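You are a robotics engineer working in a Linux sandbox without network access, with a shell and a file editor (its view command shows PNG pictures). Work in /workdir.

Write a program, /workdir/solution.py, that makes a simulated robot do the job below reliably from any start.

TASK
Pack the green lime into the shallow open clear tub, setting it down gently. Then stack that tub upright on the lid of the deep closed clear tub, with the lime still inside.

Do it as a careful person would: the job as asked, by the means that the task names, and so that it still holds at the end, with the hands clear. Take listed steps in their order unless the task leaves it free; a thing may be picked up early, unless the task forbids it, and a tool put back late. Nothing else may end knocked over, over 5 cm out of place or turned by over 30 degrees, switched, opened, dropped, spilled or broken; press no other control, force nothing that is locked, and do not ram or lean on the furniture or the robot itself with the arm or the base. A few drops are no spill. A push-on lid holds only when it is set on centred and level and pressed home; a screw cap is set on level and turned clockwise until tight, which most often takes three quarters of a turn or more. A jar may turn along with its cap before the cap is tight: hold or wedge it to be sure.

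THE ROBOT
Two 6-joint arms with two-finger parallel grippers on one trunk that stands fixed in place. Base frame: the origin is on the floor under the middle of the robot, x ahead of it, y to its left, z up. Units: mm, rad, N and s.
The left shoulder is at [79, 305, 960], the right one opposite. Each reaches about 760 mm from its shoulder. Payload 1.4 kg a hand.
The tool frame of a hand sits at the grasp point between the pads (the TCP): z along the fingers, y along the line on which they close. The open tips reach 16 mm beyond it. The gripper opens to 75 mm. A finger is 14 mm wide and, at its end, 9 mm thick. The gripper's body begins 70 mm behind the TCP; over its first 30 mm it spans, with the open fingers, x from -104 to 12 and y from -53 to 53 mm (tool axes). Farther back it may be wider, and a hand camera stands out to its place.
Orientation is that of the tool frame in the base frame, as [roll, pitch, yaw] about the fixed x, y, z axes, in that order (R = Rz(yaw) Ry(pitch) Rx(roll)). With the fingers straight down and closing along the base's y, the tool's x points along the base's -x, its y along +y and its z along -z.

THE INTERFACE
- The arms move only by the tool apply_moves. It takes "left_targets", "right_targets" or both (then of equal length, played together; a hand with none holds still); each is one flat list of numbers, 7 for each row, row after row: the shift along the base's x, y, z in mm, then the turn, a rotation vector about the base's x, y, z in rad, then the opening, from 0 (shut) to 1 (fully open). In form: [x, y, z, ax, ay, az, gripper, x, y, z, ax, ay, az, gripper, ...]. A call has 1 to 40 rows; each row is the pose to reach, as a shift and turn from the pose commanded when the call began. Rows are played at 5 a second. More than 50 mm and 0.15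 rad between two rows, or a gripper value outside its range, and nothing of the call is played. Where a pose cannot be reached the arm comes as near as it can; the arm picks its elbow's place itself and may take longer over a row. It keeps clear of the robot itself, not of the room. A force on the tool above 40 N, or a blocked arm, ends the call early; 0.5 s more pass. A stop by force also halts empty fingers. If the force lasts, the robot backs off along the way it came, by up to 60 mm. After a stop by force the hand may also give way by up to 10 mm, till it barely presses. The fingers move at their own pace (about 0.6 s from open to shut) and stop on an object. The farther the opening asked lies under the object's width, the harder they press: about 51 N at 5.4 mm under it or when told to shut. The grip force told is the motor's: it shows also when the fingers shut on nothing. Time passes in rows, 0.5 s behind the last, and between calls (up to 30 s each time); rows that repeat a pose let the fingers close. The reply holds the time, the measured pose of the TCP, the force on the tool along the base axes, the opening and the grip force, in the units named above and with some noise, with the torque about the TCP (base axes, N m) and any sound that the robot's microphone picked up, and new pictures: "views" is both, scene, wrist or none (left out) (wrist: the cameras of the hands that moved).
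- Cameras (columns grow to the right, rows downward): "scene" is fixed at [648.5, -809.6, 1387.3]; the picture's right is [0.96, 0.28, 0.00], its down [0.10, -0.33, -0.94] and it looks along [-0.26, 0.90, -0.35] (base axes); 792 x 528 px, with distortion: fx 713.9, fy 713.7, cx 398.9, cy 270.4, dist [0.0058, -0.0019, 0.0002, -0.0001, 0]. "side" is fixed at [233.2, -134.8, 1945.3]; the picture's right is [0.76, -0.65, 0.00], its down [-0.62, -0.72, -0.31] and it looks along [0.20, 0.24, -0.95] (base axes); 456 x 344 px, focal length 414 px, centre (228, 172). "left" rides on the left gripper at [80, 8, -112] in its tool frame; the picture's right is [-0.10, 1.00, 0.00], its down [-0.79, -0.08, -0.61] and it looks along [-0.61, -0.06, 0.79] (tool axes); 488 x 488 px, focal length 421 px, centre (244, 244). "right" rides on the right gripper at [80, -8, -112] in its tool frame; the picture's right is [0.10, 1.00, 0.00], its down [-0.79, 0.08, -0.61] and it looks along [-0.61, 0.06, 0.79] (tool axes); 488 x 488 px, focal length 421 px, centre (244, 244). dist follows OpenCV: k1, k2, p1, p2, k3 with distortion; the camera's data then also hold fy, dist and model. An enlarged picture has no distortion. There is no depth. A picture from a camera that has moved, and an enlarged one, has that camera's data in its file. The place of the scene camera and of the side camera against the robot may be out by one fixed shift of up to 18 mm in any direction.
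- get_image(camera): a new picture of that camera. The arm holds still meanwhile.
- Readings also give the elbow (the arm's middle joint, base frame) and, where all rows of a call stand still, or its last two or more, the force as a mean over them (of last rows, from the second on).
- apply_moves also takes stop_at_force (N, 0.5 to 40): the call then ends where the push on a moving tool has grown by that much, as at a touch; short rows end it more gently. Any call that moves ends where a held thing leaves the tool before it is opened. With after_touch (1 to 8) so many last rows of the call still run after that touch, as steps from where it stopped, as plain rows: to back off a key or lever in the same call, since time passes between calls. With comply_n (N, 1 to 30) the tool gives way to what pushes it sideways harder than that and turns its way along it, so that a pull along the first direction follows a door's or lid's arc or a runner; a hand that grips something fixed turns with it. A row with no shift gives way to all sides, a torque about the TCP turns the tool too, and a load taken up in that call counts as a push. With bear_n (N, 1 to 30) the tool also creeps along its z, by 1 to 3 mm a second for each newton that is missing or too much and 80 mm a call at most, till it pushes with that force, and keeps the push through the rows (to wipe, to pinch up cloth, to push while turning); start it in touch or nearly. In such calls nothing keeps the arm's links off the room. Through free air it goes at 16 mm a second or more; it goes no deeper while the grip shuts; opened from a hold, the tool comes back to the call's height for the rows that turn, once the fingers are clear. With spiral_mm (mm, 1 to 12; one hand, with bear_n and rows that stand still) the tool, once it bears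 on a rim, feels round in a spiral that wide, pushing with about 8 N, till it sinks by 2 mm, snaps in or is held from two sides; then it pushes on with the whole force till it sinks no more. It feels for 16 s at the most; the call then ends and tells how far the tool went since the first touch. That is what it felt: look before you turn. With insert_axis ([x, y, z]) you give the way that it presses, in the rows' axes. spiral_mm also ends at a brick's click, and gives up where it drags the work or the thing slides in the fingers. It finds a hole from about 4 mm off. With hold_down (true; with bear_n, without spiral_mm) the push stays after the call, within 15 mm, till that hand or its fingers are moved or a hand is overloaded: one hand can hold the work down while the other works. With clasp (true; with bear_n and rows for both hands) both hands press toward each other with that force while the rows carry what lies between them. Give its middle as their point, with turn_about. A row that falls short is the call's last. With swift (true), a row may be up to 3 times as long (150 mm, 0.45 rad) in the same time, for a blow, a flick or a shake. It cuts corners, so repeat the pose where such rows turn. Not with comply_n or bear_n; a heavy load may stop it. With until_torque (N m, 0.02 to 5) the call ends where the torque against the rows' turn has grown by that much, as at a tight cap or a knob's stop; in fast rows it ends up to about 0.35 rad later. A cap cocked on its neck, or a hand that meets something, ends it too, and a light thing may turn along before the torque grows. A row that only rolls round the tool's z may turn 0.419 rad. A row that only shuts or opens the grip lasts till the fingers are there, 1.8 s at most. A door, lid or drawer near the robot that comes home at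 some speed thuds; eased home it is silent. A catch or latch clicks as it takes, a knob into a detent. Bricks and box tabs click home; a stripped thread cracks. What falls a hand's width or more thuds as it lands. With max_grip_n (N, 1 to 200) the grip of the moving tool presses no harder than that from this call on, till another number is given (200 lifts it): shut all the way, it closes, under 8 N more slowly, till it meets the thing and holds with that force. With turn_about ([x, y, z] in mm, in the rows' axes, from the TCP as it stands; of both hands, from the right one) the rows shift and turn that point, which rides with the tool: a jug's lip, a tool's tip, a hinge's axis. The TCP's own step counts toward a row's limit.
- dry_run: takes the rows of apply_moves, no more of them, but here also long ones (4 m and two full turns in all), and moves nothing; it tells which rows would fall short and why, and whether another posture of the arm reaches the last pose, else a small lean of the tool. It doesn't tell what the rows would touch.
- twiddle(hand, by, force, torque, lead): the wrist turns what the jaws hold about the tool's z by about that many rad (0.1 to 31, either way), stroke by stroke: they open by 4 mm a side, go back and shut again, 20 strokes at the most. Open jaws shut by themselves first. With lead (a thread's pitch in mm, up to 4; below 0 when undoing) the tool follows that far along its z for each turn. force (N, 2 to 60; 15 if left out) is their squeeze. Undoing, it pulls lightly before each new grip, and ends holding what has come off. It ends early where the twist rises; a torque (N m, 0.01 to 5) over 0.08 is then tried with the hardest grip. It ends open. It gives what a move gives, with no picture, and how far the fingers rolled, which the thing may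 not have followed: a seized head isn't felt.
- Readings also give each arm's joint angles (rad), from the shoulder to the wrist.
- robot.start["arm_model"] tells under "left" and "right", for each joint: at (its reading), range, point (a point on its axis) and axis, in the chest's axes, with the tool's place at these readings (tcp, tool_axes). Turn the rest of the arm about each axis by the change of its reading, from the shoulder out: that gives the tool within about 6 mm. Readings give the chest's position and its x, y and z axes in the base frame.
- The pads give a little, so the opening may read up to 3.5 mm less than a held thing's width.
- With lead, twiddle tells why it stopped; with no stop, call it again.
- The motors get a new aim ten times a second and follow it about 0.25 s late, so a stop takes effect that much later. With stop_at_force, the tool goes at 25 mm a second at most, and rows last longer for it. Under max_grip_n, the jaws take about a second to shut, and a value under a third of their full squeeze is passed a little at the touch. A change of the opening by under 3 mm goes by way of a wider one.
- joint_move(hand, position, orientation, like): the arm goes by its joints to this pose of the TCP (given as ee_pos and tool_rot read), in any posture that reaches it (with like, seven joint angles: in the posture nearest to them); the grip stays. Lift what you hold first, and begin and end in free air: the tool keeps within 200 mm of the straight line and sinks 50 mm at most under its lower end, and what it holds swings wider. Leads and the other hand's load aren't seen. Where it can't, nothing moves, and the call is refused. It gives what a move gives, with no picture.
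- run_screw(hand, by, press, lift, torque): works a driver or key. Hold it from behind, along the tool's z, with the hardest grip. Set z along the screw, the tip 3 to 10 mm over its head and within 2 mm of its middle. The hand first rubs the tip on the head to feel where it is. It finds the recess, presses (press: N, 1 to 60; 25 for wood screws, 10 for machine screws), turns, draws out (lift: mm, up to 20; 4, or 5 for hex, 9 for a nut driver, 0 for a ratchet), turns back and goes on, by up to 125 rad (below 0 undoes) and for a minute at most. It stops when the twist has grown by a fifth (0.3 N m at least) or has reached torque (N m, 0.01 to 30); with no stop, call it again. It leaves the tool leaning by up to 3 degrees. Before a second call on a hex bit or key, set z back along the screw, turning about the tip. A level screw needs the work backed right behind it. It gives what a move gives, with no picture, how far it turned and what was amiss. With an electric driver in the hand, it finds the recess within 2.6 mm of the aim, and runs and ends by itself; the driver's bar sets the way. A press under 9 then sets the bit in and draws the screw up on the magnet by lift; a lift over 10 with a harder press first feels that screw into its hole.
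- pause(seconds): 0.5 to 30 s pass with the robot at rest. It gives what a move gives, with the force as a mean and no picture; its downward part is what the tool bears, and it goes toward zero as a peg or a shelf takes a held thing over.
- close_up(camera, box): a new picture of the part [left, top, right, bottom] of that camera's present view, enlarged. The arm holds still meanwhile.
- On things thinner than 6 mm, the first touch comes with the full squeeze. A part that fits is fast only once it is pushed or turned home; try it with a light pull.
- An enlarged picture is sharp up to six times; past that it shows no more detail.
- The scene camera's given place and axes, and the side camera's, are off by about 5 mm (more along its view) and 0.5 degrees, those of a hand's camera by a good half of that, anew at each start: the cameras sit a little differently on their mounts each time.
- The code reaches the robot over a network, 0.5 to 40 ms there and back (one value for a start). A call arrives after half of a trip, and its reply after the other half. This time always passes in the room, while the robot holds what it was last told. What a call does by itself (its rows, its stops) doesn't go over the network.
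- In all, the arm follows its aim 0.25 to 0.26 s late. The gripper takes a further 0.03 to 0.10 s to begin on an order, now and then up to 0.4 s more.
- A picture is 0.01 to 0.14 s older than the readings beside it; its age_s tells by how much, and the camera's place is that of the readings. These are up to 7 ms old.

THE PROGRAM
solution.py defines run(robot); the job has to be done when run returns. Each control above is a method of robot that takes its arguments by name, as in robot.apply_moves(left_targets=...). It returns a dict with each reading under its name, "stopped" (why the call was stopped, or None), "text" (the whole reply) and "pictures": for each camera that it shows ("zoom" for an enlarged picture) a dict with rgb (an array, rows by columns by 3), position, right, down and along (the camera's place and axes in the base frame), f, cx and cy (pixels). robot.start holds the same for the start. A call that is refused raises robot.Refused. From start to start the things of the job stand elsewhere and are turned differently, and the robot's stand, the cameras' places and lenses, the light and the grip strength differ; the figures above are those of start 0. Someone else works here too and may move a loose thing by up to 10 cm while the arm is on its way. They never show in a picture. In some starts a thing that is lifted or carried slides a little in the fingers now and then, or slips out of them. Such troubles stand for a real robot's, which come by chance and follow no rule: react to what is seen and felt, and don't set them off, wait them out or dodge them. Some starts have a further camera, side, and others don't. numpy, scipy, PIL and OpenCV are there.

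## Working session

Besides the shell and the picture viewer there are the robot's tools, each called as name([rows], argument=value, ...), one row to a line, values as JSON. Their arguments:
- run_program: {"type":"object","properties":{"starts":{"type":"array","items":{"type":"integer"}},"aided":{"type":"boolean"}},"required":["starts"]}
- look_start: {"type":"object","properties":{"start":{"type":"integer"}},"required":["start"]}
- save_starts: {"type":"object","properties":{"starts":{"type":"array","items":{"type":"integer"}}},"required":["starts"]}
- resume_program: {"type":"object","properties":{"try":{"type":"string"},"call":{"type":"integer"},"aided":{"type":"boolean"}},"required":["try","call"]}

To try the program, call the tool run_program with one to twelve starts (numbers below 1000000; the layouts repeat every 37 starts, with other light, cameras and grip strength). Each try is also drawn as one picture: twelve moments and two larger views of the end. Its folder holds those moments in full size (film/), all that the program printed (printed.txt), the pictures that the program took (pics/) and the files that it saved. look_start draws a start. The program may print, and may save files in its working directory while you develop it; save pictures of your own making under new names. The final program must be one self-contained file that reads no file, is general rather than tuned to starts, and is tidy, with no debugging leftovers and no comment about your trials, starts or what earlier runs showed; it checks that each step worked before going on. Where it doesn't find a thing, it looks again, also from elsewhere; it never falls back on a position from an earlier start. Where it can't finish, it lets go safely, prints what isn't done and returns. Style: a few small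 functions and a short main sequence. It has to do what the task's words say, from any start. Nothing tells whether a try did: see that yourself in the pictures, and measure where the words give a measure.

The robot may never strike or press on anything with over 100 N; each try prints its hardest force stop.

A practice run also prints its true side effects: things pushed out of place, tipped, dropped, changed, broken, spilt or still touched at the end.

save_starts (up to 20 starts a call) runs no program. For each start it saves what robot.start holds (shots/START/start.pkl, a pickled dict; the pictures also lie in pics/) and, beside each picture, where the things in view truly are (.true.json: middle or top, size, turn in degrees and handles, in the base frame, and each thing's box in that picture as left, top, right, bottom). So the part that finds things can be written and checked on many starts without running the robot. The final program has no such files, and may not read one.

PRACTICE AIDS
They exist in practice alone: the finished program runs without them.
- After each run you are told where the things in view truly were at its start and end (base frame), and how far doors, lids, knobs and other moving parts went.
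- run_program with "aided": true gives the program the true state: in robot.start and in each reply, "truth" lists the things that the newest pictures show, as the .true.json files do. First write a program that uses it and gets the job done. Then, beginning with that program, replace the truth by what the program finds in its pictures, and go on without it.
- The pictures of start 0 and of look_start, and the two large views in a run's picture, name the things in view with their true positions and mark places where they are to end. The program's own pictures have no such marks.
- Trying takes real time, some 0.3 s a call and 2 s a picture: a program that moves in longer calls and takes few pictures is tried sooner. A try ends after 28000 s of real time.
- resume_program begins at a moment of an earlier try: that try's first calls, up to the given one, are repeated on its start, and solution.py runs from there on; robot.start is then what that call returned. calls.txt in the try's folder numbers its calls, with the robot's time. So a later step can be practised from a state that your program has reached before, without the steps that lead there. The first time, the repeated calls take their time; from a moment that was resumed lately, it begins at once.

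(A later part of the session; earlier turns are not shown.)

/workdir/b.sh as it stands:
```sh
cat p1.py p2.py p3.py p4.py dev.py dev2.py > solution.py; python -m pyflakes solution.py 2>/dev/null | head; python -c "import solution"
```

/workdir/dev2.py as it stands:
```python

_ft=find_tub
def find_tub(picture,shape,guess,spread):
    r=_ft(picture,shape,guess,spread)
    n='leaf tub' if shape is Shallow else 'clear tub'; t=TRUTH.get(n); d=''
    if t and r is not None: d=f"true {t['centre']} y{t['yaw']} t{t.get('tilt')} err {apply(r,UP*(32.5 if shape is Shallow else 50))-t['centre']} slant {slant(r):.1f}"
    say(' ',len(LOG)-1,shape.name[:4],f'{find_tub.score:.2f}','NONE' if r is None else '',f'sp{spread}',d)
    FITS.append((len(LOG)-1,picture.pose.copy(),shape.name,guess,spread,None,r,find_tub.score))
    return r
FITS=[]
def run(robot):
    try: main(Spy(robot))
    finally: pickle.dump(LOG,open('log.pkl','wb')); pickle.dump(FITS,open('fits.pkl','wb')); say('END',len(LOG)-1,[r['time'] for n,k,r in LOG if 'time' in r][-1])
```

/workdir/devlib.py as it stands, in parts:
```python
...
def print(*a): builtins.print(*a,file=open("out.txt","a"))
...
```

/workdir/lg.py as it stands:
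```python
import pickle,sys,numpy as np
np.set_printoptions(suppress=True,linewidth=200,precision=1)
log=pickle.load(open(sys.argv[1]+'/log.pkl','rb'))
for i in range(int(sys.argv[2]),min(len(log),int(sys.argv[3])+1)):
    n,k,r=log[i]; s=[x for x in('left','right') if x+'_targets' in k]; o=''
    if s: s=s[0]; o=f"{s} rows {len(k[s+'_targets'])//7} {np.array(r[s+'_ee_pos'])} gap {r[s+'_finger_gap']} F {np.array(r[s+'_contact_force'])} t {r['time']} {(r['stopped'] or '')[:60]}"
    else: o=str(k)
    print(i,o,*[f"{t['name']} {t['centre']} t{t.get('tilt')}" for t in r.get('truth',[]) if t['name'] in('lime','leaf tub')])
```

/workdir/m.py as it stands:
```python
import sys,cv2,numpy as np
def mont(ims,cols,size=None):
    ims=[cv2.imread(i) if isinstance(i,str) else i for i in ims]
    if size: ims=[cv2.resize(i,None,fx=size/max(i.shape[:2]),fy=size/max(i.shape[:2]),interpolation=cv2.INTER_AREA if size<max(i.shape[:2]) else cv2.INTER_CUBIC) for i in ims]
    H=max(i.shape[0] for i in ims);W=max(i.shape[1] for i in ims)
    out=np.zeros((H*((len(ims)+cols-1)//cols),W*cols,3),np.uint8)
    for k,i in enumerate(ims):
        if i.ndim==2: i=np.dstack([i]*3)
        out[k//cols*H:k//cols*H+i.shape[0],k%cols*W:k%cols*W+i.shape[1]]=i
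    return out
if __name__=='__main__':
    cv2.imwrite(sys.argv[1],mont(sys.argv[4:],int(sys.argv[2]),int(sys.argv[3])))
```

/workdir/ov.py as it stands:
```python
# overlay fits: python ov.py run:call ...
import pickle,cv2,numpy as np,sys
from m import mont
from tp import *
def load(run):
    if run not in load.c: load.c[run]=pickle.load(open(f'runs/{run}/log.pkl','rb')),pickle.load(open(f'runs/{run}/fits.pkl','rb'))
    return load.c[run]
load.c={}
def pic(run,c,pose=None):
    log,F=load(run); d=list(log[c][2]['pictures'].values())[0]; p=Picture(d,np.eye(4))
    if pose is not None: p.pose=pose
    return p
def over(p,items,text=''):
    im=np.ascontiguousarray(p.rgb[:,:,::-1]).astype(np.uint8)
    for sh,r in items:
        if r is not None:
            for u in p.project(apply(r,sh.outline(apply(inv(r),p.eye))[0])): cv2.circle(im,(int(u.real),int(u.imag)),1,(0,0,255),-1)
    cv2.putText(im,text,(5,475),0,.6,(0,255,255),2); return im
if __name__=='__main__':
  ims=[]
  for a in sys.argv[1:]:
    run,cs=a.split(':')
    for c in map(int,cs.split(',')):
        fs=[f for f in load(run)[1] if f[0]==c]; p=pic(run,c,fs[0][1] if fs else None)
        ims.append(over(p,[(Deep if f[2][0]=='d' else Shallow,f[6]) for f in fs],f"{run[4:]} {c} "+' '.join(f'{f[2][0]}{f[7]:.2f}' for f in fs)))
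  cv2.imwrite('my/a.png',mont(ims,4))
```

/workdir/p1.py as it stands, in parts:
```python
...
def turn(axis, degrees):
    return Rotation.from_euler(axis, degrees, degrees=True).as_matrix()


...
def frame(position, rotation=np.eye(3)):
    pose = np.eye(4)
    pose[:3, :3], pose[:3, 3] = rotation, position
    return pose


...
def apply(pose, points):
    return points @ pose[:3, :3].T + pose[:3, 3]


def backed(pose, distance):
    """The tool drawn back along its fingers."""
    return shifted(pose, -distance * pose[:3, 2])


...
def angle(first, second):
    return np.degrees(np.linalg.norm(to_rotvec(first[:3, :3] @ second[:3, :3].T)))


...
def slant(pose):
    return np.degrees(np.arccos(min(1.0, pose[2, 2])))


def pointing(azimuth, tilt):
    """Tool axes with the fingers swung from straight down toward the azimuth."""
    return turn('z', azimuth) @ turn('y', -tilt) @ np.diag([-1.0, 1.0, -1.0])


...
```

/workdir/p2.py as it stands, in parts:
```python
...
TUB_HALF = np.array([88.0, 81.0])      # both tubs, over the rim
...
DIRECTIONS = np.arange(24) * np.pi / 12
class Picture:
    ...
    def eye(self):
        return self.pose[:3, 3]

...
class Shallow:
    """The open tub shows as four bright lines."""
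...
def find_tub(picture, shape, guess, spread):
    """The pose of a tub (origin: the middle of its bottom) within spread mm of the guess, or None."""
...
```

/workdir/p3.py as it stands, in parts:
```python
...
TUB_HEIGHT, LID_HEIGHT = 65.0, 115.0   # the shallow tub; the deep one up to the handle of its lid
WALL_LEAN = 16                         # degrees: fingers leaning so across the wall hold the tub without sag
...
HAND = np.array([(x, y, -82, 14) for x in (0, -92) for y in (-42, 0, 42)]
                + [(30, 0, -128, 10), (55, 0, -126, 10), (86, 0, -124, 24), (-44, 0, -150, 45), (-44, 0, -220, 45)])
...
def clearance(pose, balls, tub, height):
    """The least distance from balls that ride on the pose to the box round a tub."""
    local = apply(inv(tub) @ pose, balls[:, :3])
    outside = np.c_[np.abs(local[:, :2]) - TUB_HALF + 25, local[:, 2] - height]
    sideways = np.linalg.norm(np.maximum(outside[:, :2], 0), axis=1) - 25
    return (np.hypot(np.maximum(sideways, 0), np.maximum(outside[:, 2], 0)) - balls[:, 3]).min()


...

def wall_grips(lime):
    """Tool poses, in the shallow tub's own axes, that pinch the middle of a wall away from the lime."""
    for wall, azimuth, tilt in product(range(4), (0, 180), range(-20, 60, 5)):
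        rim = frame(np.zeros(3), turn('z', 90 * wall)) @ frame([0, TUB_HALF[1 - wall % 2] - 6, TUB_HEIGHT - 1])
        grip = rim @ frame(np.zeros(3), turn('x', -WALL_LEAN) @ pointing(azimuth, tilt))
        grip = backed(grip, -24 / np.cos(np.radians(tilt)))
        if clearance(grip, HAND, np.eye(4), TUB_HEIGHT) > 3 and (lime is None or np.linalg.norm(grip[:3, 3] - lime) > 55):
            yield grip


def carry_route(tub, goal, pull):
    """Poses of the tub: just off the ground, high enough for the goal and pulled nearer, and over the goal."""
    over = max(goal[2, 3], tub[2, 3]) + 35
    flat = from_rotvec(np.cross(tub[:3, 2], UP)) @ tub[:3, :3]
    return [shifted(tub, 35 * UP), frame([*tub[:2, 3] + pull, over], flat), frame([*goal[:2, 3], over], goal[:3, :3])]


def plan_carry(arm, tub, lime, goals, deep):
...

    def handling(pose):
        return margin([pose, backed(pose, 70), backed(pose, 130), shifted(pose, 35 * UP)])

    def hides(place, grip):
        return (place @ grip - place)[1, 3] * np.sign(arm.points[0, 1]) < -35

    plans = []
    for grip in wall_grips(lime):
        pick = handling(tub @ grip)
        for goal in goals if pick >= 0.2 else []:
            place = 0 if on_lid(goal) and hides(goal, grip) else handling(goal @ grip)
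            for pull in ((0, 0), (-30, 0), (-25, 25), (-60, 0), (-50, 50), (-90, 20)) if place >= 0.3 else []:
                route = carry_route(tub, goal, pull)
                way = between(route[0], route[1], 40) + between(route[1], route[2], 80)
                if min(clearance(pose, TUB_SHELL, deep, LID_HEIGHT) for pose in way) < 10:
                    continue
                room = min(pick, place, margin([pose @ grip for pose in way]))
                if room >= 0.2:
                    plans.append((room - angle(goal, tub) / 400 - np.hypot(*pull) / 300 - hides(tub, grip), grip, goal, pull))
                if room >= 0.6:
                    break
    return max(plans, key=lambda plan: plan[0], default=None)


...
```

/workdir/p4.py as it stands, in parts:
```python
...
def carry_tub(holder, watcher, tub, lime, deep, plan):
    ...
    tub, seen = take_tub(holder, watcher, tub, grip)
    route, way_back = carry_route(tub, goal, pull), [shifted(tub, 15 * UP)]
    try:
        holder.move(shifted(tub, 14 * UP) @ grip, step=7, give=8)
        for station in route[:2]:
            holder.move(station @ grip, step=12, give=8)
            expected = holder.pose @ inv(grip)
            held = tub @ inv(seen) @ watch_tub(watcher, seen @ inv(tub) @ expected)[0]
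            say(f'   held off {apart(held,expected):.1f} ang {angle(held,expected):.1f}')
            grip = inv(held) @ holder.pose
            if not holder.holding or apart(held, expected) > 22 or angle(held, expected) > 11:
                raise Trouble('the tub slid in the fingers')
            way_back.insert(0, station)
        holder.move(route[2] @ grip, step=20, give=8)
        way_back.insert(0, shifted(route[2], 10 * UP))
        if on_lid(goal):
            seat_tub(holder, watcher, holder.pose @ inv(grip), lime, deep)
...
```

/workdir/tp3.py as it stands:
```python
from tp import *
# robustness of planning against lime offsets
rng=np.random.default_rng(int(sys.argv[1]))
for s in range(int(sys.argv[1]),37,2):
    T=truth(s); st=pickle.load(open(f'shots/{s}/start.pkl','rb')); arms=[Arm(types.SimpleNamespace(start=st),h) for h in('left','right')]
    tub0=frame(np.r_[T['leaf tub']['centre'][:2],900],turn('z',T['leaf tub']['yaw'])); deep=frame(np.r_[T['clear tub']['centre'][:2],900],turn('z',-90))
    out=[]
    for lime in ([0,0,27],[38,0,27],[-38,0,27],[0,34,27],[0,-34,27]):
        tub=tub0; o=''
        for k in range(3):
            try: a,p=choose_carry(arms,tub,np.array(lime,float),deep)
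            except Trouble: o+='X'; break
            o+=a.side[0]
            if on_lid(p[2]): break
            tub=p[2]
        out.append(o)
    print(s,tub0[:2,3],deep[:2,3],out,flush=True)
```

```bash
sort -n /tmp/a0 /tmp/a1; nproc; uptime
```

```text
0 [557.  -4.] [490. 280.] ['l', 'rl', 'l', 'l', 'l']
1 [517. -55.] [540. 280.] ['l', 'l', 'l', 'l', 'X']
2 [ 561. -111.] [590. 280.] ['l', 'l', 'X', 'l', 'l']
3 [540. -37.] [540. 330.] ['l', 'll', 'l', 'l', 'l']
4 [581.  16.] [590. 280.] ['l', 'l', 'l', 'l', 'X']
5 [482. -53.] [540. 230.] ['l', 'l', 'l', 'X', 'l']
6 [472. -52.] [490. 280.] ['l', 'l', 'l', 'rl', 'l']
7 [476. -69.] [540. 230.] ['l', 'l', 'l', 'l', 'rl']
8 [519. -14.] [540. 330.] ['l', 'l', 'l', 'rl', 'l']
9 [522.  22.] [590. 230.] ['ll', 'rl', 'll', 'll', 'X']
10 [522.   4.] [540. 230.] ['l', 'l', 'l', 'rl', 'l']
11 [ 496. -121.] [540. 280.] ['l', 'l', 'l', 'l', 'rl']
12 [545.   2.] [590. 280.] ['l', 'l', 'l', 'l', 'l']
13 [533.  76.] [540. 280.] ['ll', 'rl', 'll', 'll', 'X']
14 [524. -86.] [540. 280.] ['l', 'l', 'l', 'l', 'X']
15 [ 553. -111.] [590. 280.] ['l', 'l', 'X', 'l', 'l']
16 [ 472. -158.] [540. 230.] ['l', 'rl', 'l', 'l', 'l']
17 [476. -90.] [490. 230.] ['l', 'l', 'rl', 'l', 'l']
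18 [569. -38.] [540. 230.] ['l', 'rl', 'l', 'l', 'l']
19 [530. -90.] [540. 230.] ['rl', 'rl', 'rl', 'rl', 'rl']
20 [510.  -1.] [540. 230.] ['l', 'l', 'X', 'l', 'l']
22 [500.  85.] [540. 330.] ['rl', 'rl', 'rl', 'll', 'll']
24 [550. -33.] [490. 280.] ['l', 'rl', 'l', 'l', 'l']
26 [554. -48.] [540. 230.] ['rl', 'rl', 'rl', 'rl', 'rl']
2
 13:43:25 up  3:41,  0 users,  load average: 2.05, 1.81, 1.14
```

```bash
cd /workdir; kill -- -$(cat /tmp/bash_jobs.1000/7eeb23fbbb55/pid); python - <<'E'
s=open('p3.py').read()
a=s.index("def wall_grips("); b=s.index("def carry_route(")
s=s[:a]+'''def wall_grips(lime):
    """Tool poses, in the shallow tub's own axes, that pinch a wall as near its middle as the lime allows."""
    fingers = np.array([(0, y, z) for y in (-27, 27) for z in (12, -4, -20)])
    for wall, azimuth, tilt in product(range(4), (0, 180), range(-20, 60, 5)):
        for aside in (0, 12, -12, 24, -24):
            rim = frame(np.zeros(3), turn('z', 90 * wall)) @ frame([aside, TUB_HALF[1 - wall % 2] - 6, TUB_HEIGHT - 1])
            grip = backed(rim @ frame(np.zeros(3), turn('x', -WALL_LEAN) @ pointing(azimuth, tilt)), -24 / np.cos(np.radians(tilt)))
            if lime is None or np.linalg.norm(apply(grip, fingers) - lime, axis=1).min() > 34:
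                if clearance(grip, HAND, np.eye(4), TUB_HEIGHT) > 3:
                    yield grip, abs(aside)
                break


'''+s[b:]
s=s.replace("for grip in wall_grips(lime):","for grip, aside in wall_grips(lime):")
s=s.replace("""                    plans.append((room - angle(goal, tub) / 400 - np.hypot(*pull) / 300 - hides(tub, grip), grip, goal, pull))
""","""                    cost = angle(goal, tub) / 400 + np.hypot(*pull) / 300 + aside / 60 + hides(tub, grip)
                    plans.append((room - cost, grip, goal, pull))
""")
open('p3.py','w').write(s)
s=open('tp3.py').read()
s=s.replace("for s in range(int(sys.argv[1]),37,2):","for s in map(int,sys.argv[1:]):").replace("rng=np.random.default_rng(int(sys.argv[1]))\n","").replace("o+=a.side[0]","o+=a.side[0]+str((p[1][:2,3]).round().astype(int)).replace(' ',',')")
s=s.replace("([0,0,27],[38,0,27],[-38,0,27],[0,34,27],[0,-34,27])","([38,0,27],[-38,0,27],[0,34,27],[0,-34,27])")
open('tp3.py','w').write(s)
E
sh b.sh; export OMP_NUM_THREADS=1; timeout 500 python tp3.py 1 2 4 5 9 > /tmp/a0 & timeout 500 python tp3.py 13 14 15 20 22 > /tmp/a1; wait; sort -n /tmp/a0 /tmp/a1
```

```text
1 [517. -55.] [540. 280.] ['l[-29,-68]', 'l[-29,-68]', 'l[-29,-68]', 'l[-29,-68]']
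2 [ 561. -111.] [590. 280.] ['l[-75,,29]', 'l[-75,,29]', 'l[-75,,29]', 'l[-75,,29]']
4 [581.  16.] [590. 280.] ['l[-29,-68]', 'l[-29,-68]', 'l[-29,-68]', 'l[-29,-68]']
5 [482. -53.] [540. 230.] ['l[29,68]', 'l[29,68]', 'l[29,68]', 'l[29,68]']
9 [522.  22.] [590. 230.] ['r[-14,,68]l[-29,-68]', 'l[75,17]l[-29,-68]', 'l[75,17]l[-29,-68]', 'l[75,17]l[-29,-68]']
13 [533.  76.] [540. 280.] ['r[-24,,68]l[-29,-68]', 'l[75,,9]l[-29,-68]', 'l[75,,9]l[-29,-68]', 'l[75,,9]l[-29,-68]']
14 [524. -86.] [540. 280.] ['l[-34,-68]', 'l[-34,-68]', 'l[-34,-68]', 'l[-34,-68]']
15 [ 553. -111.] [590. 280.] ['l[-75,,29]', 'l[-75,,29]', 'l[-75,,29]', 'l[-75,,29]']
20 [510.  -1.] [540. 230.] ['l[-75,,29]', 'l[-75,,29]', 'l[-75,,29]', 'l[-75,,29]']
22 [500.  85.] [540. 330.] ['r[-14,,68]l[-29,-68]', 'r[-14,,68]l[-29,-68]', 'r[-29,,68]l[-29,-68]', 'r[-14,,68]l[-29,-68]']
```

run_program(starts=[22,14,16,17,18,19,20,21,23,24], aided=true)

```text
start 22: the program ran to its end; ended at 298 s after 97 calls; force stops 0; side effects: none; picture: runs/023_start22/film.png
truly, at the start (base frame, mm): lime middle [489.0, -253.0, 923.0], turned 150.0 degrees; leaf tub middle [500.0, 85.0, 932.0], turned 156.0 degrees; tub lid middle [540.0, 330.0, 1006.0], turned -90.0 degrees; clear tub middle [540.0, 330.0, 950.0], turned -90.0 degrees; cloth drawer middle [577.0, 88.0, 731.0], slid to 0.0 (shut 0.0, open 380.0); chicory leaf middle [503.0, 670.0, 907.0], turned -88.0 degrees; sponge middle [715.0, -420.0, 916.0]; hard cheese middle [716.0, -152.0, 918.0], turned -75.0 degrees; baking drawer middle [577.0, 622.0, 731.0], slid to 0.0 (shut 0.0, open 380.0)
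truly, at the end (base frame, mm): lime middle [547.0, 338.0, 1042.0], turned -143.0 degrees; leaf tub middle [541.0, 324.0, 1047.0], turned -180.0 degrees; tub lid middle [540.0, 330.0, 1006.0], turned -90.0 degrees; clear tub middle [540.0, 330.0, 950.0], turned -90.0 degrees
truly, parts that move: cloth drawer slides from 0 (shut) to 380 (open) mm: 0 at the start, 0 to 0 on the way, 0 at the end; baking drawer slides from 0 (shut) to 380 (open) mm: 0 at the start, 0 to 0 on the way, 0 at the end; dial turns from 0 (shut) to 355 (open) degrees: 0 at the start, 0 to 0 on the way, 0 at the end
The lime is in the shallow tub, and that stands on the lid.

start 14: the program ran to its end; ended at 193 s after 67 calls; force stops 0; side effects: none; picture: runs/023_start14/film.png
truly, at the start (base frame, mm): lime middle [605.0, -237.0, 923.0], turned 23.0 degrees; leaf tub middle [524.0, -86.0, 932.0], turned 176.0 degrees; tub lid middle [540.0, 280.0, 1006.0], turned -90.0 degrees; clear tub middle [540.0, 280.0, 950.0], turned -90.0 degrees; chicory leaf middle [503.0, 620.0, 907.0], turned -88.0 degrees; cloth drawer middle [577.0, 38.0, 731.0], slid to 0.0 (shut 0.0, open 380.0); baking drawer middle [577.0, 572.0, 731.0], slid to 0.0 (shut 0.0, open 380.0); hard cheese middle [716.0, -202.0, 918.0], turned -75.0 degrees; chicory leaf middle [583.0, 620.0, 906.0], turned -88.0 degrees; sponge middle [715.0, -470.0, 916.0]
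truly, at the end (base frame, mm): lime middle [541.0, 279.0, 1042.0], turned 44.0 degrees; leaf tub middle [539.0, 277.0, 1047.0], turned 179.0 degrees; tub lid middle [540.0, 280.0, 1006.0], turned -90.0 degrees; clear tub middle [540.0, 280.0, 950.0], turned -90.0 degrees; chicory leaf middle [503.0, 620.0, 907.0], turned -88.0 degrees
truly, parts that move: cloth drawer slides from 0 (shut) to 380 (open) mm: 0 at the start, 0 to 0 on the way, 0 at the end; baking drawer slides from 0 (shut) to 380 (open) mm: 0 at the start, 0 to 0 on the way, 0 at the end; dial turns from 0 (shut) to 355 (open) degrees: 0 at the start, 0 to 0 on the way, 0 at the end
The lime is in the shallow tub, and that stands on the lid.

start 16: the program ran to its end; ended at 194 s after 69 calls; force stops 0; side effects: none; picture: runs/023_start16/film.png
truly, at the start (base frame, mm): lime middle [621.0, -318.0, 923.0], turned -130.0 degrees; leaf tub middle [472.0, -158.0, 932.0], turned 104.0 degrees; tub lid middle [540.0, 230.0, 1006.0], turned -90.0 degrees; clear tub middle [540.0, 230.0, 950.0], turned -90.0 degrees; chicory leaf middle [503.0, 570.0, 907.0], turned -88.0 degrees; baking drawer middle [577.0, 522.0, 731.0], slid to 0.0 (shut 0.0, open 380.0); chicory leaf middle [583.0, 570.0, 906.0], turned -88.0 degrees; hard cheese middle [716.0, -252.0, 918.0], turned -75.0 degrees; cloth drawer middle [577.0, -12.0, 731.0], slid to 0.0 (shut 0.0, open 380.0)
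truly, at the end (base frame, mm): lime middle [545.0, 230.0, 1042.0], turned -131.0 degrees; leaf tub middle [541.0, 226.0, 1047.0], turned 90.0 degrees; tub lid middle [540.0, 230.0, 1006.0], turned -90.0 degrees; clear tub middle [540.0, 230.0, 950.0], turned -90.0 degrees; chicory leaf middle [503.0, 570.0, 907.0], turned -88.0 degrees; chicory leaf middle [583.0, 570.0, 906.0], turned -88.0 degrees
truly, parts that move: baking drawer slides from 0 (shut) to 380 (open) mm: 0 at the start, 0 to 0 on the way, 0 at the end; cloth drawer slides from 0 (shut) to 380 (open) mm: 0 at the start, 0 to 0 on the way, 0 at the end; dial turns from 0 (shut) to 355 (open) degrees: 0 at the start, 0 to 0 on the way, 0 at the end
The lime is in the shallow tub, and that stands on the lid.

start 17: the program ran to its end; ended at 204 s after 77 calls; force stops 0; side effects: none; picture: runs/023_start17/film.png
truly, at the start (base frame, mm): lime middle [418.0, -325.0, 923.0], turned 83.0 degrees; leaf tub middle [476.0, -90.0, 932.0], turned -132.0 degrees; tub lid middle [490.0, 230.0, 1006.0], turned -90.0 degrees; clear tub middle [490.0, 230.0, 950.0], turned -90.0 degrees; chicory leaf middle [453.0, 570.0, 907.0], turned -88.0 degrees; baking drawer middle [527.0, 522.0, 731.0], slid to 0.0 (shut 0.0, open 380.0); chicory leaf middle [533.0, 570.0, 906.0], turned -88.0 degrees; hard cheese middle [666.0, -252.0, 918.0], turned -75.0 degrees; sponge middle [665.0, -520.0, 916.0]; tin drawer middle [527.0, 522.0, 559.0], slid to 0.0 (shut 0.0, open 380.0)
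truly, at the end (base frame, mm): lime middle [487.0, 232.0, 1042.0], turned 155.0 degrees; leaf tub middle [490.0, 223.0, 1047.0], turned -91.0 degrees; tub lid middle [490.0, 230.0, 1006.0], turned -90.0 degrees; clear tub middle [490.0, 230.0, 950.0], turned -90.0 degrees; chicory leaf middle [453.0, 570.0, 907.0], turned -88.0 degrees; chicory leaf middle [533.0, 570.0, 906.0], turned -88.0 degrees; hard cheese middle [666.0, -252.0, 918.0], turned -75.0 degrees; sponge middle [665.0, -520.0, 916.0]
truly, parts that move: baking drawer slides from 0 (shut) to 380 (open) mm: 0 at the start, 0 to 0 on the way, 0 at the end; tin drawer slides from 0 (shut) to 380 (open) mm: 0 at the start, 0 to 0 on the way, 0 at the end; dial turns from 0 (shut) to 355 (open) degrees: 0 at the start, 0 to 0 on the way, 0 at the end; cloth drawer slides from 0 (shut) to 380 (open) mm: 0 at the start, 0 to 0 on the way, 0 at the end
The lime is in the shallow tub, and that stands on the lid.

start 18: the program ran to its end; ended at 201 s after 69 calls; force stops 0; side effects: none; picture: runs/023_start18/film.png
truly, at the start (base frame, mm): lime middle [633.0, -391.0, 923.0], turned 115.0 degrees; leaf tub middle [569.0, -38.0, 932.0], turned 85.0 degrees; tub lid middle [540.0, 230.0, 1006.0], turned -90.0 degrees; clear tub middle [540.0, 230.0, 950.0], turned -90.0 degrees; chicory leaf middle [503.0, 570.0, 907.0], turned -88.0 degrees; baking drawer middle [577.0, 522.0, 731.0], slid to 0.0 (shut 0.0, open 380.0); chicory leaf middle [583.0, 570.0, 906.0], turned -88.0 degrees; hard cheese middle [716.0, -252.0, 918.0], turned -75.0 degrees; cloth drawer middle [577.0, -12.0, 731.0], slid to 0.0 (shut 0.0, open 380.0)
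truly, at the end (base frame, mm): lime middle [544.0, 229.0, 1042.0], turned 158.0 degrees; leaf tub middle [538.0, 226.0, 1047.0], turned 90.0 degrees; tub lid middle [540.0, 230.0, 1006.0], turned -90.0 degrees; clear tub middle [540.0, 230.0, 950.0], turned -90.0 degrees; chicory leaf middle [503.0, 570.0, 907.0], turned -88.0 degrees; chicory leaf middle [583.0, 570.0, 906.0], turned -88.0 degrees
truly, parts that move: baking drawer slides from 0 (shut) to 380 (open) mm: 0 at the start, 0 to 0 on the way, 0 at the end; cloth drawer slides from 0 (shut) to 380 (open) mm: 0 at the start, 0 to 0 on the way, 0 at the end; dial turns from 0 (shut) to 355 (open) degrees: 0 at the start, 0 to 0 on the way, 0 at the end
The lime is in the shallow tub, and that stands on the lid.

start 19: the program ran to its end; ended at 254 s after 83 calls; force stops 0; side effects: none; picture: runs/023_start19/film.png
truly, at the start (base frame, mm): lime middle [521.0, -448.0, 923.0], turned -69.0 degrees; leaf tub middle [530.0, -90.0, 932.0], turned -51.0 degrees; tub lid middle [540.0, 230.0, 1006.0], turned -90.0 degrees; clear tub middle [540.0, 230.0, 950.0], turned -90.0 degrees; chicory leaf middle [503.0, 570.0, 907.0], turned -88.0 degrees; baking drawer middle [577.0, 522.0, 731.0], slid to 0.0 (shut 0.0, open 380.0); chicory leaf middle [583.0, 570.0, 906.0], turned -88.0 degrees; sponge middle [715.0, -520.0, 916.0]; low dariole mould middle [674.0, -768.0, 922.0], turned -90.0 degrees; cloth drawer middle [577.0, -12.0, 731.0], slid to 0.0 (shut 0.0, open 380.0)
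truly, at the end (base frame, mm): lime middle [543.0, 226.0, 1042.0], turned -63.0 degrees; leaf tub middle [538.0, 225.0, 1047.0], turned -90.0 degrees; tub lid middle [540.0, 230.0, 1006.0], turned -90.0 degrees; clear tub middle [540.0, 230.0, 950.0], turned -90.0 degrees; chicory leaf middle [503.0, 570.0, 907.0], turned -88.0 degrees; chicory leaf middle [583.0, 570.0, 906.0], turned -88.0 degrees
truly, parts that move: baking drawer slides from 0 (shut) to 380 (open) mm: 0 at the start, 0 to 0 on the way, 0 at the end; cloth drawer slides from 0 (shut) to 380 (open) mm: 0 at the start, 0 to 0 on the way, 0 at the end; dial turns from 0 (shut) to 355 (open) degrees: 0 at the start, 0 to 0 on the way, 0 at the end
The lime is in the shallow tub, and that stands on the lid.

start 20: the program ran to its end; ended at 188 s after 65 calls; force stops 0; side effects: none; picture: runs/023_start20/film.png
truly, at the start (base frame, mm): lime middle [551.0, -302.0, 923.0], turned 96.0 degrees; leaf tub middle [510.0, -1.0, 932.0], turned -60.0 degrees; tub lid middle [540.0, 230.0, 1006.0], turned -90.0 degrees; clear tub middle [540.0, 230.0, 950.0], turned -90.0 degrees; chicory leaf middle [503.0, 570.0, 907.0], turned -88.0 degrees; baking drawer middle [577.0, 522.0, 731.0], slid to 0.0 (shut 0.0, open 380.0); chicory leaf middle [583.0, 570.0, 906.0], turned -88.0 degrees; hard cheese middle [716.0, -252.0, 918.0], turned -75.0 degrees; cloth drawer middle [577.0, -12.0, 731.0], slid to 0.0 (shut 0.0, open 380.0)
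truly, at the end (base frame, mm): lime middle [549.0, 227.0, 1042.0], turned 99.0 degrees; leaf tub middle [535.0, 229.0, 1047.0], turned -90.0 degrees; tub lid middle [541.0, 231.0, 1006.0], turned -90.0 degrees; clear tub middle [540.0, 230.0, 950.0], turned -90.0 degrees; chicory leaf middle [503.0, 570.0, 907.0], turned -88.0 degrees; chicory leaf middle [583.0, 570.0, 906.0], turned -88.0 degrees
truly, parts that move: baking drawer slides from 0 (shut) to 380 (open) mm: 0 at the start, 0 to 0 on the way, 0 at the end; cloth drawer slides from 0 (shut) to 380 (open) mm: 0 at the start, 0 to 0 on the way, 0 at the end; dial turns from 0 (shut) to 355 (open) degrees: 0 at the start, 0 to 0 on the way, 0 at the end
The lime is in the shallow tub, and that stands on the lid.

start 21: the program ran to its end; ended at 588 s after 151 calls; force stops 0; side effects: none; picture: runs/023_start21/film.png
truly, at the start (base frame, mm): lime middle [517.0, -449.0, 923.0], turned 65.0 degrees; leaf tub middle [602.0, 27.0, 932.0], turned 101.0 degrees; tub lid middle [590.0, 230.0, 1006.0], turned -90.0 degrees; clear tub middle [590.0, 230.0, 950.0], turned -90.0 degrees; chicory leaf middle [553.0, 570.0, 907.0], turned -88.0 degrees; baking drawer middle [627.0, 522.0, 731.0], slid to 0.0 (shut 0.0, open 380.0); chicory leaf middle [633.0, 570.0, 906.0], turned -88.0 degrees; sponge middle [765.0, -520.0, 916.0]
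truly, at the end (base frame, mm): lime middle [608.0, 29.0, 925.0], turned 85.0 degrees; leaf tub middle [602.0, 27.0, 932.0], turned 101.0 degrees; tub lid middle [590.0, 230.0, 1006.0], turned -90.0 degrees; clear tub middle [590.0, 230.0, 950.0], turned -90.0 degrees; chicory leaf middle [553.0, 570.0, 907.0], turned -88.0 degrees; wooden board middle [860.0, 240.0, 911.0], turned -90.0 degrees; chicory leaf middle [633.0, 570.0, 906.0], turned -88.0 degrees
truly, parts that move: baking drawer slides from 0 (shut) to 380 (open) mm: 0 at the start, 0 to 0 on the way, 0 at the end; dial turns from 0 (shut) to 355 (open) degrees: 0 at the start, 0 to 0 on the way, 0 at the end; cloth drawer slides from 0 (shut) to 380 (open) mm: 0 at the start, 0 to 0 on the way, 0 at the end
Not done.

start 23: the program ran to its end; ended at 193 s after 63 calls; force stops 0; side effects: none; picture: runs/023_start23/film.png
truly, at the start (base frame, mm): lime middle [651.0, -364.0, 923.0], turned -10.0 degrees; leaf tub middle [484.0, -22.0, 932.0], turned -107.0 degrees; tub lid middle [540.0, 280.0, 1006.0], turned -90.0 degrees; clear tub middle [540.0, 280.0, 950.0], turned -90.0 degrees; chicory leaf middle [503.0, 620.0, 907.0], turned -88.0 degrees; cloth drawer middle [577.0, 38.0, 731.0], slid to 0.0 (shut 0.0, open 380.0); baking drawer middle [577.0, 572.0, 731.0], slid to 0.0 (shut 0.0, open 380.0); hard cheese middle [716.0, -202.0, 918.0], turned -75.0 degrees; chicory leaf middle [583.0, 620.0, 906.0], turned -88.0 degrees; sponge middle [715.0, -470.0, 916.0]
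truly, at the end (base frame, mm): lime middle [542.0, 270.0, 1042.0], turned 43.0 degrees; leaf tub middle [542.0, 280.0, 1047.0], turned -90.0 degrees; tub lid middle [540.0, 280.0, 1006.0], turned -90.0 degrees; clear tub middle [540.0, 280.0, 950.0], turned -90.0 degrees; chicory leaf middle [503.0, 620.0, 907.0], turned -88.0 degrees
truly, parts that move: cloth drawer slides from 0 (shut) to 380 (open) mm: 0 at the start, 0 to 0 on the way, 0 at the end; baking drawer slides from 0 (shut) to 380 (open) mm: 0 at the start, 0 to 0 on the way, 0 at the end; dial turns from 0 (shut) to 355 (open) degrees: 0 at the start, 0 to 0 on the way, 0 at the end
The lime is in the shallow tub, and that stands on the lid.

start 24: the program ran to its end; ended at 197 s after 65 calls; force stops 0; side effects: none; picture: runs/023_start24/film.png
truly, at the start (base frame, mm): lime middle [508.0, -292.0, 923.0], turned -100.0 degrees; leaf tub middle [550.0, -33.0, 932.0], turned 94.0 degrees; tub lid middle [490.0, 280.0, 1006.0], turned -90.0 degrees; clear tub middle [490.0, 280.0, 950.0], turned -90.0 degrees; chicory leaf middle [453.0, 620.0, 907.0], turned -88.0 degrees; baking drawer middle [527.0, 572.0, 731.0], slid to 0.0 (shut 0.0, open 380.0); chicory leaf middle [533.0, 620.0, 906.0], turned -88.0 degrees; sponge middle [665.0, -470.0, 916.0]; hard cheese middle [666.0, -202.0, 918.0], turned -75.0 degrees; cloth drawer middle [527.0, 38.0, 731.0], slid to 0.0 (shut 0.0, open 380.0); chicory leaf middle [493.0, 761.0, 906.0], turned -88.0 degrees; tin drawer middle [527.0, 572.0, 559.0], slid to 0.0 (shut 0.0, open 380.0)
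truly, at the end (base frame, mm): lime middle [493.0, 278.0, 1042.0], turned -76.0 degrees; leaf tub middle [491.0, 277.0, 1047.0], turned 90.0 degrees; tub lid middle [490.0, 280.0, 1006.0], turned -90.0 degrees; clear tub middle [490.0, 280.0, 950.0], turned -90.0 degrees; chicory leaf middle [453.0, 620.0, 907.0], turned -88.0 degrees; hard cheese middle [666.0, -202.0, 918.0], turned -75.0 degrees; chicory leaf middle [533.0, 620.0, 906.0], turned -88.0 degrees; sponge middle [665.0, -470.0, 916.0]
truly, parts that move: baking drawer slides from 0 (shut) to 380 (open) mm: 0 at the start, 0 to 0 on the way, 0 at the end; cloth drawer slides from 0 (shut) to 380 (open) mm: 0 at the start, 0 to 0 on the way, 0 at the end; tin drawer slides from 0 (shut) to 380 (open) mm: 0 at the start, 0 to 0 on the way, 0 at the end; dial turns from 0 (shut) to 355 (open) degrees: 0 at the start, 0 to 0 on the way, 0 at the end
The lime is in the shallow tub, and that stands on the lid.
```

```bash
cd /workdir; cut -c1-150 runs/023_start21/out.txt | head -30; grep -h "TROUBLE\|#" runs/023*/out.txt | cut -c1-150 | sort | uniq -c | head -20; grep -h "stack\|put lag" runs/023*/out.txt | paste - - | cut -c1-100; grep -c seat runs/023*/out.txt; grep -h "held off" runs/023*/out.txt | tr -d '\n' | sed 's/   held off//g;s/ ang /\//g'
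```

```text
  4 shal 0.67  sp130 true [602.0, 27.0, 932.0] y101.0 t0 err [-4.  24.2  4.1] slant 1.2
  6 shal 0.68  sp40 true [602.0, 27.0, 932.0] y101.0 t0 err [-1.6 13.8  2.1] slant 0.5
round [599.7  41.8 900. ] 5.915117333884395e-06 None
  11 deep 0.38  sp130 true [590.0, 230.0, 950.0] y-90.0 t0 err [ 7.7  9.1 13.5] slant 3.7
  13 deep 0.46  sp130 true [590.0, 230.0, 950.0] y-90.0 t0 err [ 3.6 -1.1 10.8] slant 4.0
   plan right [ 28.6 -75.4  40.9] [569.9 -40.8 900. ] (0, 0)
  16 shal 0.22 NONE sp40 
TROUBLE 16 the shallow tub is not where it was expected
  19 shal 0.72  sp130 true [602.0, 27.0, 932.0] y101.0 t0 err [-3.4 16.3 -1.3] slant 0.1
round [599.   43.4 900. ] 0.0 None
  24 deep 0.48  sp130 true [590.0, 230.0, 950.0] y-90.0 t0 err [-3.  11.2 -1.6] slant 1.2
  26 deep 0.48  sp130 true [590.0, 230.0, 950.0] y-90.0 t0 err [ 5.3  9.7 -0.3] slant 2.0
   plan right [ 28.6 -75.4  40.9] [569.5 -41.4 900. ] (0, 0)
  29 shal 0.24 NONE sp40 
TROUBLE 29 the shallow tub is not where it was expected
  32 shal 0.73  sp130 true [602.0, 27.0, 932.0] y101.0 t0 err [-2.4 15.5  1.7] slant 0.1
round [599.2  42.3 900. ] 0.0 None
  43 shal 0.17 NONE sp130 
TROUBLE 51 the shallow tub is not where it was expected
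  54 shal 0.73  sp130 true [602.0, 27.0, 932.0] y101.0 t0 err [-3.1 16.1 -0.5] slant 0.2
round [599.4  42.9 900. ] 2.2588727439225506e-06 None
  65 shal 0.16 NONE sp130 
   # 67 stopped in row 20 (right hand): the held thing left the tool; the commanded pose is now th []
TROUBLE 70 the shallow tub is not where it was expected
  73 shal 0.72  sp130 true [602.0, 27.0, 932.0] y101.0 t0 err [-2.6 14.4  1.3] slant 0.1
round [599.3  41.8 900. ] 2.561320938754782e-06 None
  84 shal 0.16 NONE sp130 
TROUBLE 91 the shallow tub is not where it was expected
  94 shal 0.73  sp130 true [602.0, 27.0, 932.0] y101.0 t0 err [-2.5 15.3 -0.3] slant 0.1
round [599.3  42.2 900. ] 1.7075472925031877e-06 None
      1    # 67 stopped in row 20 (right hand): the held thing left the tool; the commanded pose is now th []
      1 TROUBLE 121 the shallow tub is not where it was expected
      1 TROUBLE 131 the shallow tub is not where it was expected
      1 TROUBLE 141 the shallow tub is not where it was expected
      1 TROUBLE 151 the shallow tub is not where it was expected
      1 TROUBLE 16 the shallow tub is not where it was expected
      1 TROUBLE 29 the shallow tub is not where it was expected
      1 TROUBLE 33 the shallow tub is not where it was expected
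      1 TROUBLE 51 the shallow tub is not where it was expected
      1 TROUBLE 70 the shallow tub is not where it was expected
      1 TROUBLE 91 the shallow tub is not where it was expected
   put lag -3.0	   stack [ -1.2  -0.4 112.4] 0.7871245993364137
   put lag -0.7	   stack [ -1.4  -1.3 110.7] 1.6128359350787949
   put lag 0.2	   stack [ -5.4  -1.6 113.3] 0.9708235891743688
   put lag -1.2	   stack [ -2.1   0.9 112.9] 1.6954418630984027
   put lag -3.3	   stack [ -1.9   0.2 110.8] 1.41272524657398
   put lag 4.5	   stack [  2.3   3.4 110.1] 1.8227979765373874
   put lag 1.7	   put lag -4.1
   stack [ -3.9  -0.1 112.5] 1.799685987767562	   put lag -4.8
   stack [  4.5  -2.2 108.7] 1.4694460467417025	   put lag -1.1
   stack [  0.6  -0.7 110.8] 1.677320711149587	
runs/023_start14/out.txt:3
runs/023_start16/out.txt:4
runs/023_start17/out.txt:8
runs/023_start18/out.txt:5
runs/023_start19/out.txt:6
runs/023_start20/out.txt:3
runs/023_start21/out.txt:0
runs/023_start22/out.txt:4
runs/023_start23/out.txt:2
runs/023_start24/out.txt:3
 6.4/0.6 0.7/0.1 4.1/1.7 4.2/2.2 5.1/0.8 0.3/0.2 3.7/0.4 2.4/0.3 4.7/2.2 1.3/0.5 7.0/0.8 2.5/0.3 9.4/1.0 1.5/0.6 1.2/0.2 2.4/0.2 5.4/0.9 3.6/0.2 6.1/0.8 0.6/0.5
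```

```bash
cd /workdir; python ov.py 023_start21:4,11,16,29,43,65,121,131; sed -n 30,45p runs/023_start21/out.txt | cut -c1-130; python lg.py runs/023_start21 63 70 | cut -c1-220
```

```text
round [599.3  42.2 900. ] 1.7075472925031877e-06 None
  105 shal 0.39  sp130 true [602.0, 27.0, 932.0] y101.0 t0 err [-0.9 15.8  5.2] slant 0.6
  107 shal 0.33  sp15 true [602.0, 27.0, 932.0] y101.0 t0 err [5.1 8.5 7.2] slant 1.4
   put lag 1.7
  114 shal 0.70  sp130 true [602.0, 27.0, 932.0] y101.0 t0 err [-4.8 15.8 -4. ] slant 0.6
round [599.2  42.7 900. ] 1.3115919625095442e-05 [-1.  6. 27.]
  117 deep 0.46  sp130 true [590.0, 230.0, 950.0] y-90.0 t0 err [-5.3  8.4 -0.9] slant 1.8
  119 deep 0.41  sp130 true [590.0, 230.0, 950.0] y-90.0 t0 err [ 0.5 12.3  3.8] slant 0.7
   plan right [ 28.6 -75.4  40.9] [568.5 -37.5 900. ] (0, 0)
  121 shal 0.25 NONE sp40 
TROUBLE 121 the shallow tub is not where it was expected
  124 shal 0.71  sp130 true [602.0, 27.0, 932.0] y101.0 t0 err [-2.5 16.3  1.9] slant 0.3
round [599.   42.6 900. ] 2.561320938754782e-06 [-1.  6. 27.]
  127 deep 0.46  sp130 true [590.0, 230.0, 950.0] y-90.0 t0 err [-8.3  5.6 -3.9] slant 2.9
  129 deep 0.41  sp130 true [590.0, 230.0, 950.0] y-90.0 t0 err [-0.3 10.5 -1. ] slant 0.8
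   plan right [ 28.6 -75.4  40.9] [568.3 -37.5 900. ] (0, 0)
63 right rows 8 [ 520.9 -445.8 1035.9] gap 52.8 F [-6.9  1.6 -4.9] t 229.7  lime [513.0, -440.0, 1033.0] t2 leaf tub [602.0, 27.0, 932.0] t0
64 right rows 32 [ 472.7   13.9 1070.3] gap 51.0 F [-2.2 -3.5 -3.1] t 236.8  lime [469.0, -2.0, 1066.0] t42 leaf tub [602.0, 27.0, 932.0] t0
65 {'camera': 'right'} lime [469.0, -2.0, 1066.0] t42 leaf tub [602.0, 27.0, 932.0] t0
66 right rows 4 [ 472.5   14.  1038. ] gap 51.0 F [4.6 4.8 1.7] t 239.9  lime [469.0, -2.0, 1034.0] t42 leaf tub [602.0, 27.0, 932.0] t0
67 right rows 40 [ 496.2 -193.  1046.1] gap 39.7 F [-7.1 -4.8 -4. ] t 244.3 stopped in row 20 (right hand): the held thing left the tool lime [536.0, -268.0, 922.0] t151 leaf tub [602.0, 27.0, 932.0] t0
68 right rows 26 [ 522.9 -442.2  941.1] gap 0.0 F [-3.4  1.5 -0.6] t 250.1  lime [534.0, -263.0, 921.0] t148 leaf tub [602.0, 27.0, 932.0] t0
69 right rows 8 [ 523.  -442.   940.6] gap 74.9 F [-0.9  0.4  0. ] t 252.4  lime [534.0, -263.0, 921.0] t148 leaf tub [602.0, 27.0, 932.0] t0
70 right rows 14 [ 460.4 -424.2 1055.7] gap 74.9 F [-0.5 -0.7 -2.7] t 255.8  lime [534.0, -263.0, 921.0] t148 leaf tub [602.0, 27.0, 932.0] t0
```

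View /workdir/my/a.png

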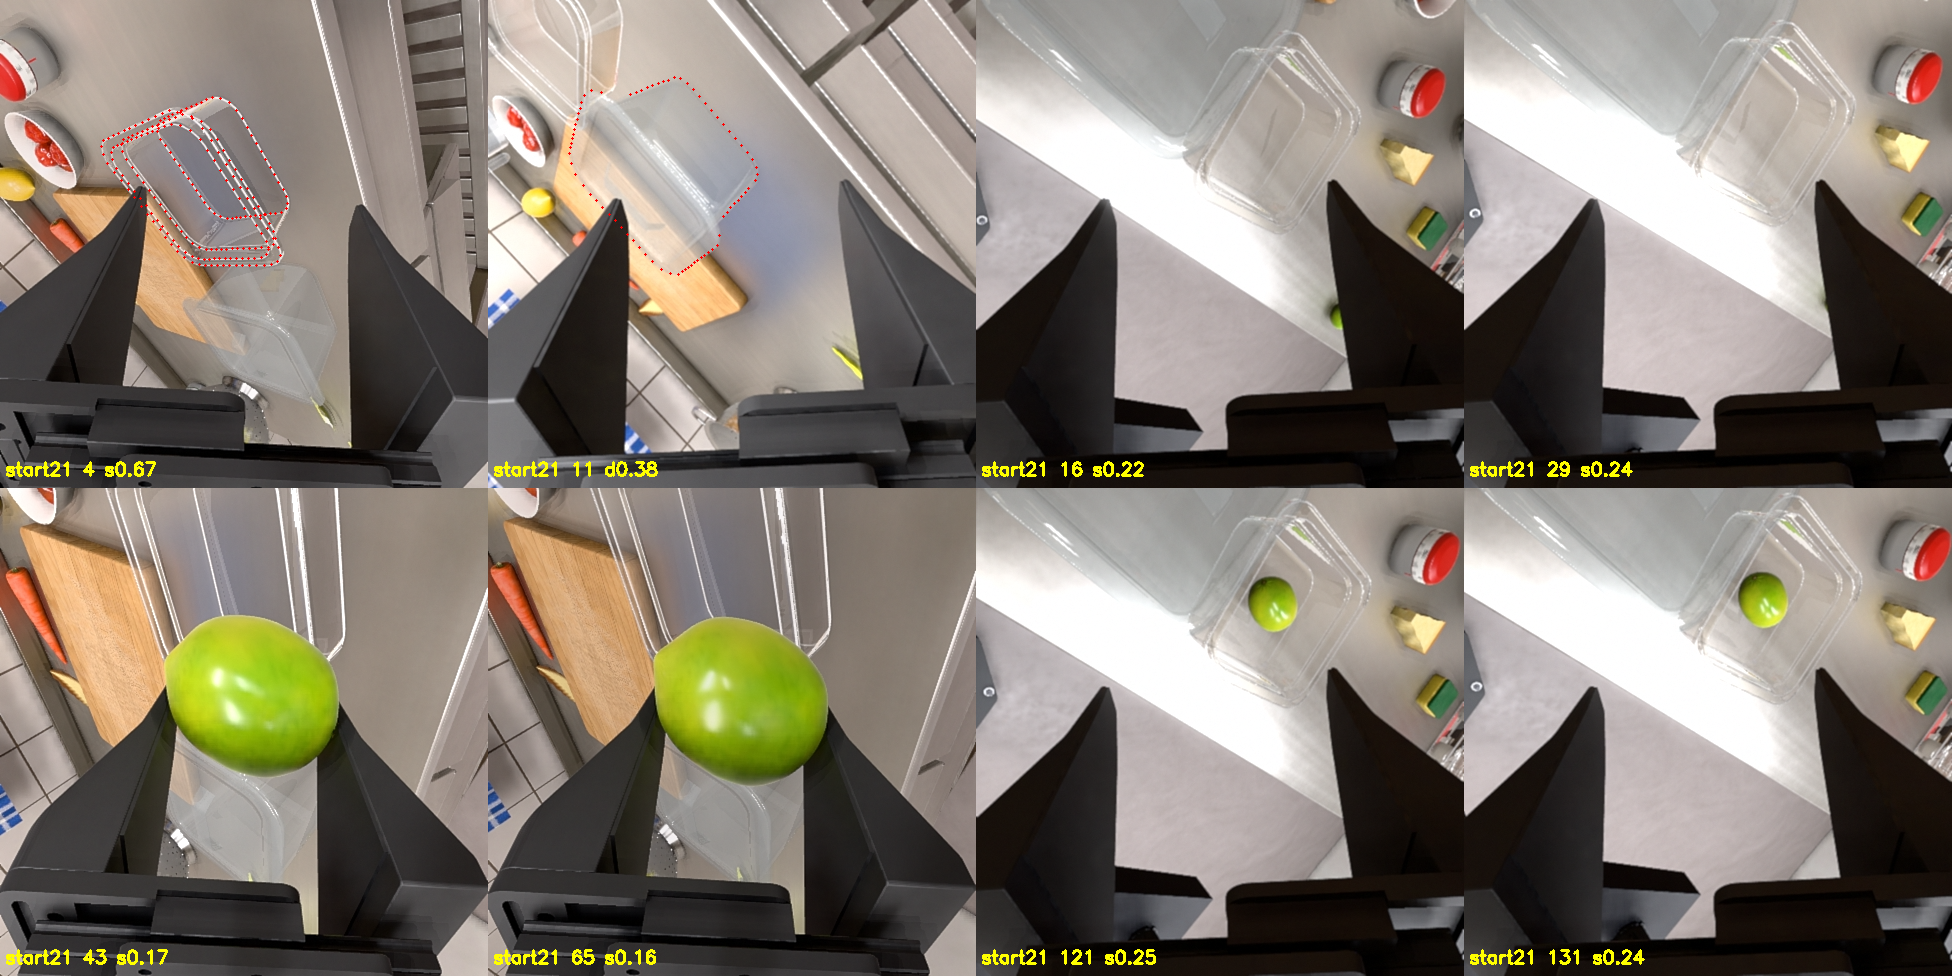

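```bash
cd /workdir; cat > t7.py <<'E'
from ov import *
import glob,os
W=float(sys.argv[1]); K=float(sys.argv[2]); C=float(sys.argv[3])
def edges(rgb, scale):
    sigma = max(0.8, 0.85 * scale)
    g=rgb.mean(2)
    grey = cv2.GaussianBlur(np.log(g + 15)-W*np.log(C-g), (0, 0), sigma)
    xx, xy, yy = (cv2.Sobel(grey, -1, *order) * sigma ** 2 / 4 for order in ((2, 0), (1, 1), (0, 2)))
    across = [-(np.sin(a) ** 2 * xx - np.sin(2 * a) * xy + np.cos(a) ** 2 * yy) for a in DIRECTIONS]
    ridge = np.maximum([c - 2 * np.abs(xx + yy + c) for c in across], 0, dtype=np.float32)
    return ridge / (ridge + K)
Shallow.edges=staticmethod(edges); Shallow.least_score=-1
allf=[(os.path.basename(os.path.dirname(f)),x) for f in sorted(glob.glob('runs/02[123]*/fits.pkl')) for x in pickle.load(open(f,'rb')) if x[2][0]=='s']
pos=sorted([a for a in allf if a[1][6] is not None],key=lambda a:a[1][7])
def sc(run,f,g,sp):
    p=pic(run,f[0],f[1]); r=find_tub(p,Shallow,g,sp); return find_tub.score,r
o=[sc(r,f,f[6],15)[0] for r,f in pos[:24:2]+pos[24::25]]; print('pos',np.round(np.array(o)*100))
o=[]
for r,f in allf:
    if r=='023_start21' and f[0] in(16,29,121,131):
        s,t=sc(r,f,f[3],f[4]); o.append((round(s*100),t[:3,3].round(),round(slant(t))))
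print('glare',o)
neg=[(r,f) for r,f in allf if r=='021_start5' and f[6] is None][:14]
print('neg',np.round([100*sc(r,f,f[3],130)[0] for r,f in neg]))
E
export OMP_NUM_THREADS=1; (python t7.py 0 0.03 285 > /tmp/a0; python t7.py 1 0.05 275 > /tmp/a2 ) & (python t7.py 0.5 0.04 270 > /tmp/a1;  python t7.py 1 0.06 265 > /tmp/a3); wait; tail -n 5 /tmp/a[0-3]
```

```text
==> /tmp/a0 <==
pos [31. 33. 35. 35. 35. 37. 37. 37. 38. 39. 38. 38. 39. 50. 54. 56. 58. 60. 61. 63. 65. 67. 69. 70. 72. 74. 75.]
glare [(22, array([625.,  11., 929.]), 7), (24, array([631.,  24., 935.]), 6), (25, array([633.,  28., 932.]), 6), (24, array([636.,  31., 934.]), 6)]
neg [18. 17. 18. 16. 17. 18. 17. 16. 15. 12. 17. 14. 16. 17.]

==> /tmp/a1 <==
pos [34. 35. 37. 36. 37. 38. 39. 39. 39. 41. 40. 39. 40. 52. 57. 61. 64. 60. 62. 66. 68. 69. 71. 71. 73. 75. 78.]
glare [(29, array([621.,  17., 934.]), 7), (33, array([630.,  25., 936.]), 6), (31, array([632.,  29., 933.]), 6), (32, array([635.,  32., 935.]), 6)]
neg [15. 18. 16. 16. 17. 18. 18. 15. 15. 12. 16. 14. 16. 19.]

==> /tmp/a2 <==
pos [35. 35. 37. 36. 38. 39. 39. 40. 40. 42. 41. 40. 41. 52. 58. 63. 66. 61. 63. 67. 68. 69. 73. 72. 73. 75. 78.]
glare [(31, array([621.,  17., 934.]), 7), (35, array([630.,  25., 936.]), 6), (34, array([632.,  29., 933.]), 6), (34, array([636.,  31., 935.]), 6)]
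neg [15. 18. 16. 17. 18. 18. 18. 16. 15. 12. 16. 14. 16. 19.]

==> /tmp/a3 <==
pos [33. 35. 37. 35. 37. 38. 38. 40. 38. 41. 40. 39. 40. 51. 57. 60. 64. 59. 61. 66. 67. 67. 71. 69. 71. 73. 76.]
glare [(29, array([621.,  17., 934.]), 7), (34, array([630.,  25., 936.]), 6), (31, array([632.,  29., 933.]), 6), (32, array([635.,  32., 935.]), 6)]
neg [14. 18. 15. 16. 17. 17. 17. 15. 14. 11. 15. 14. 15. 19.]
```

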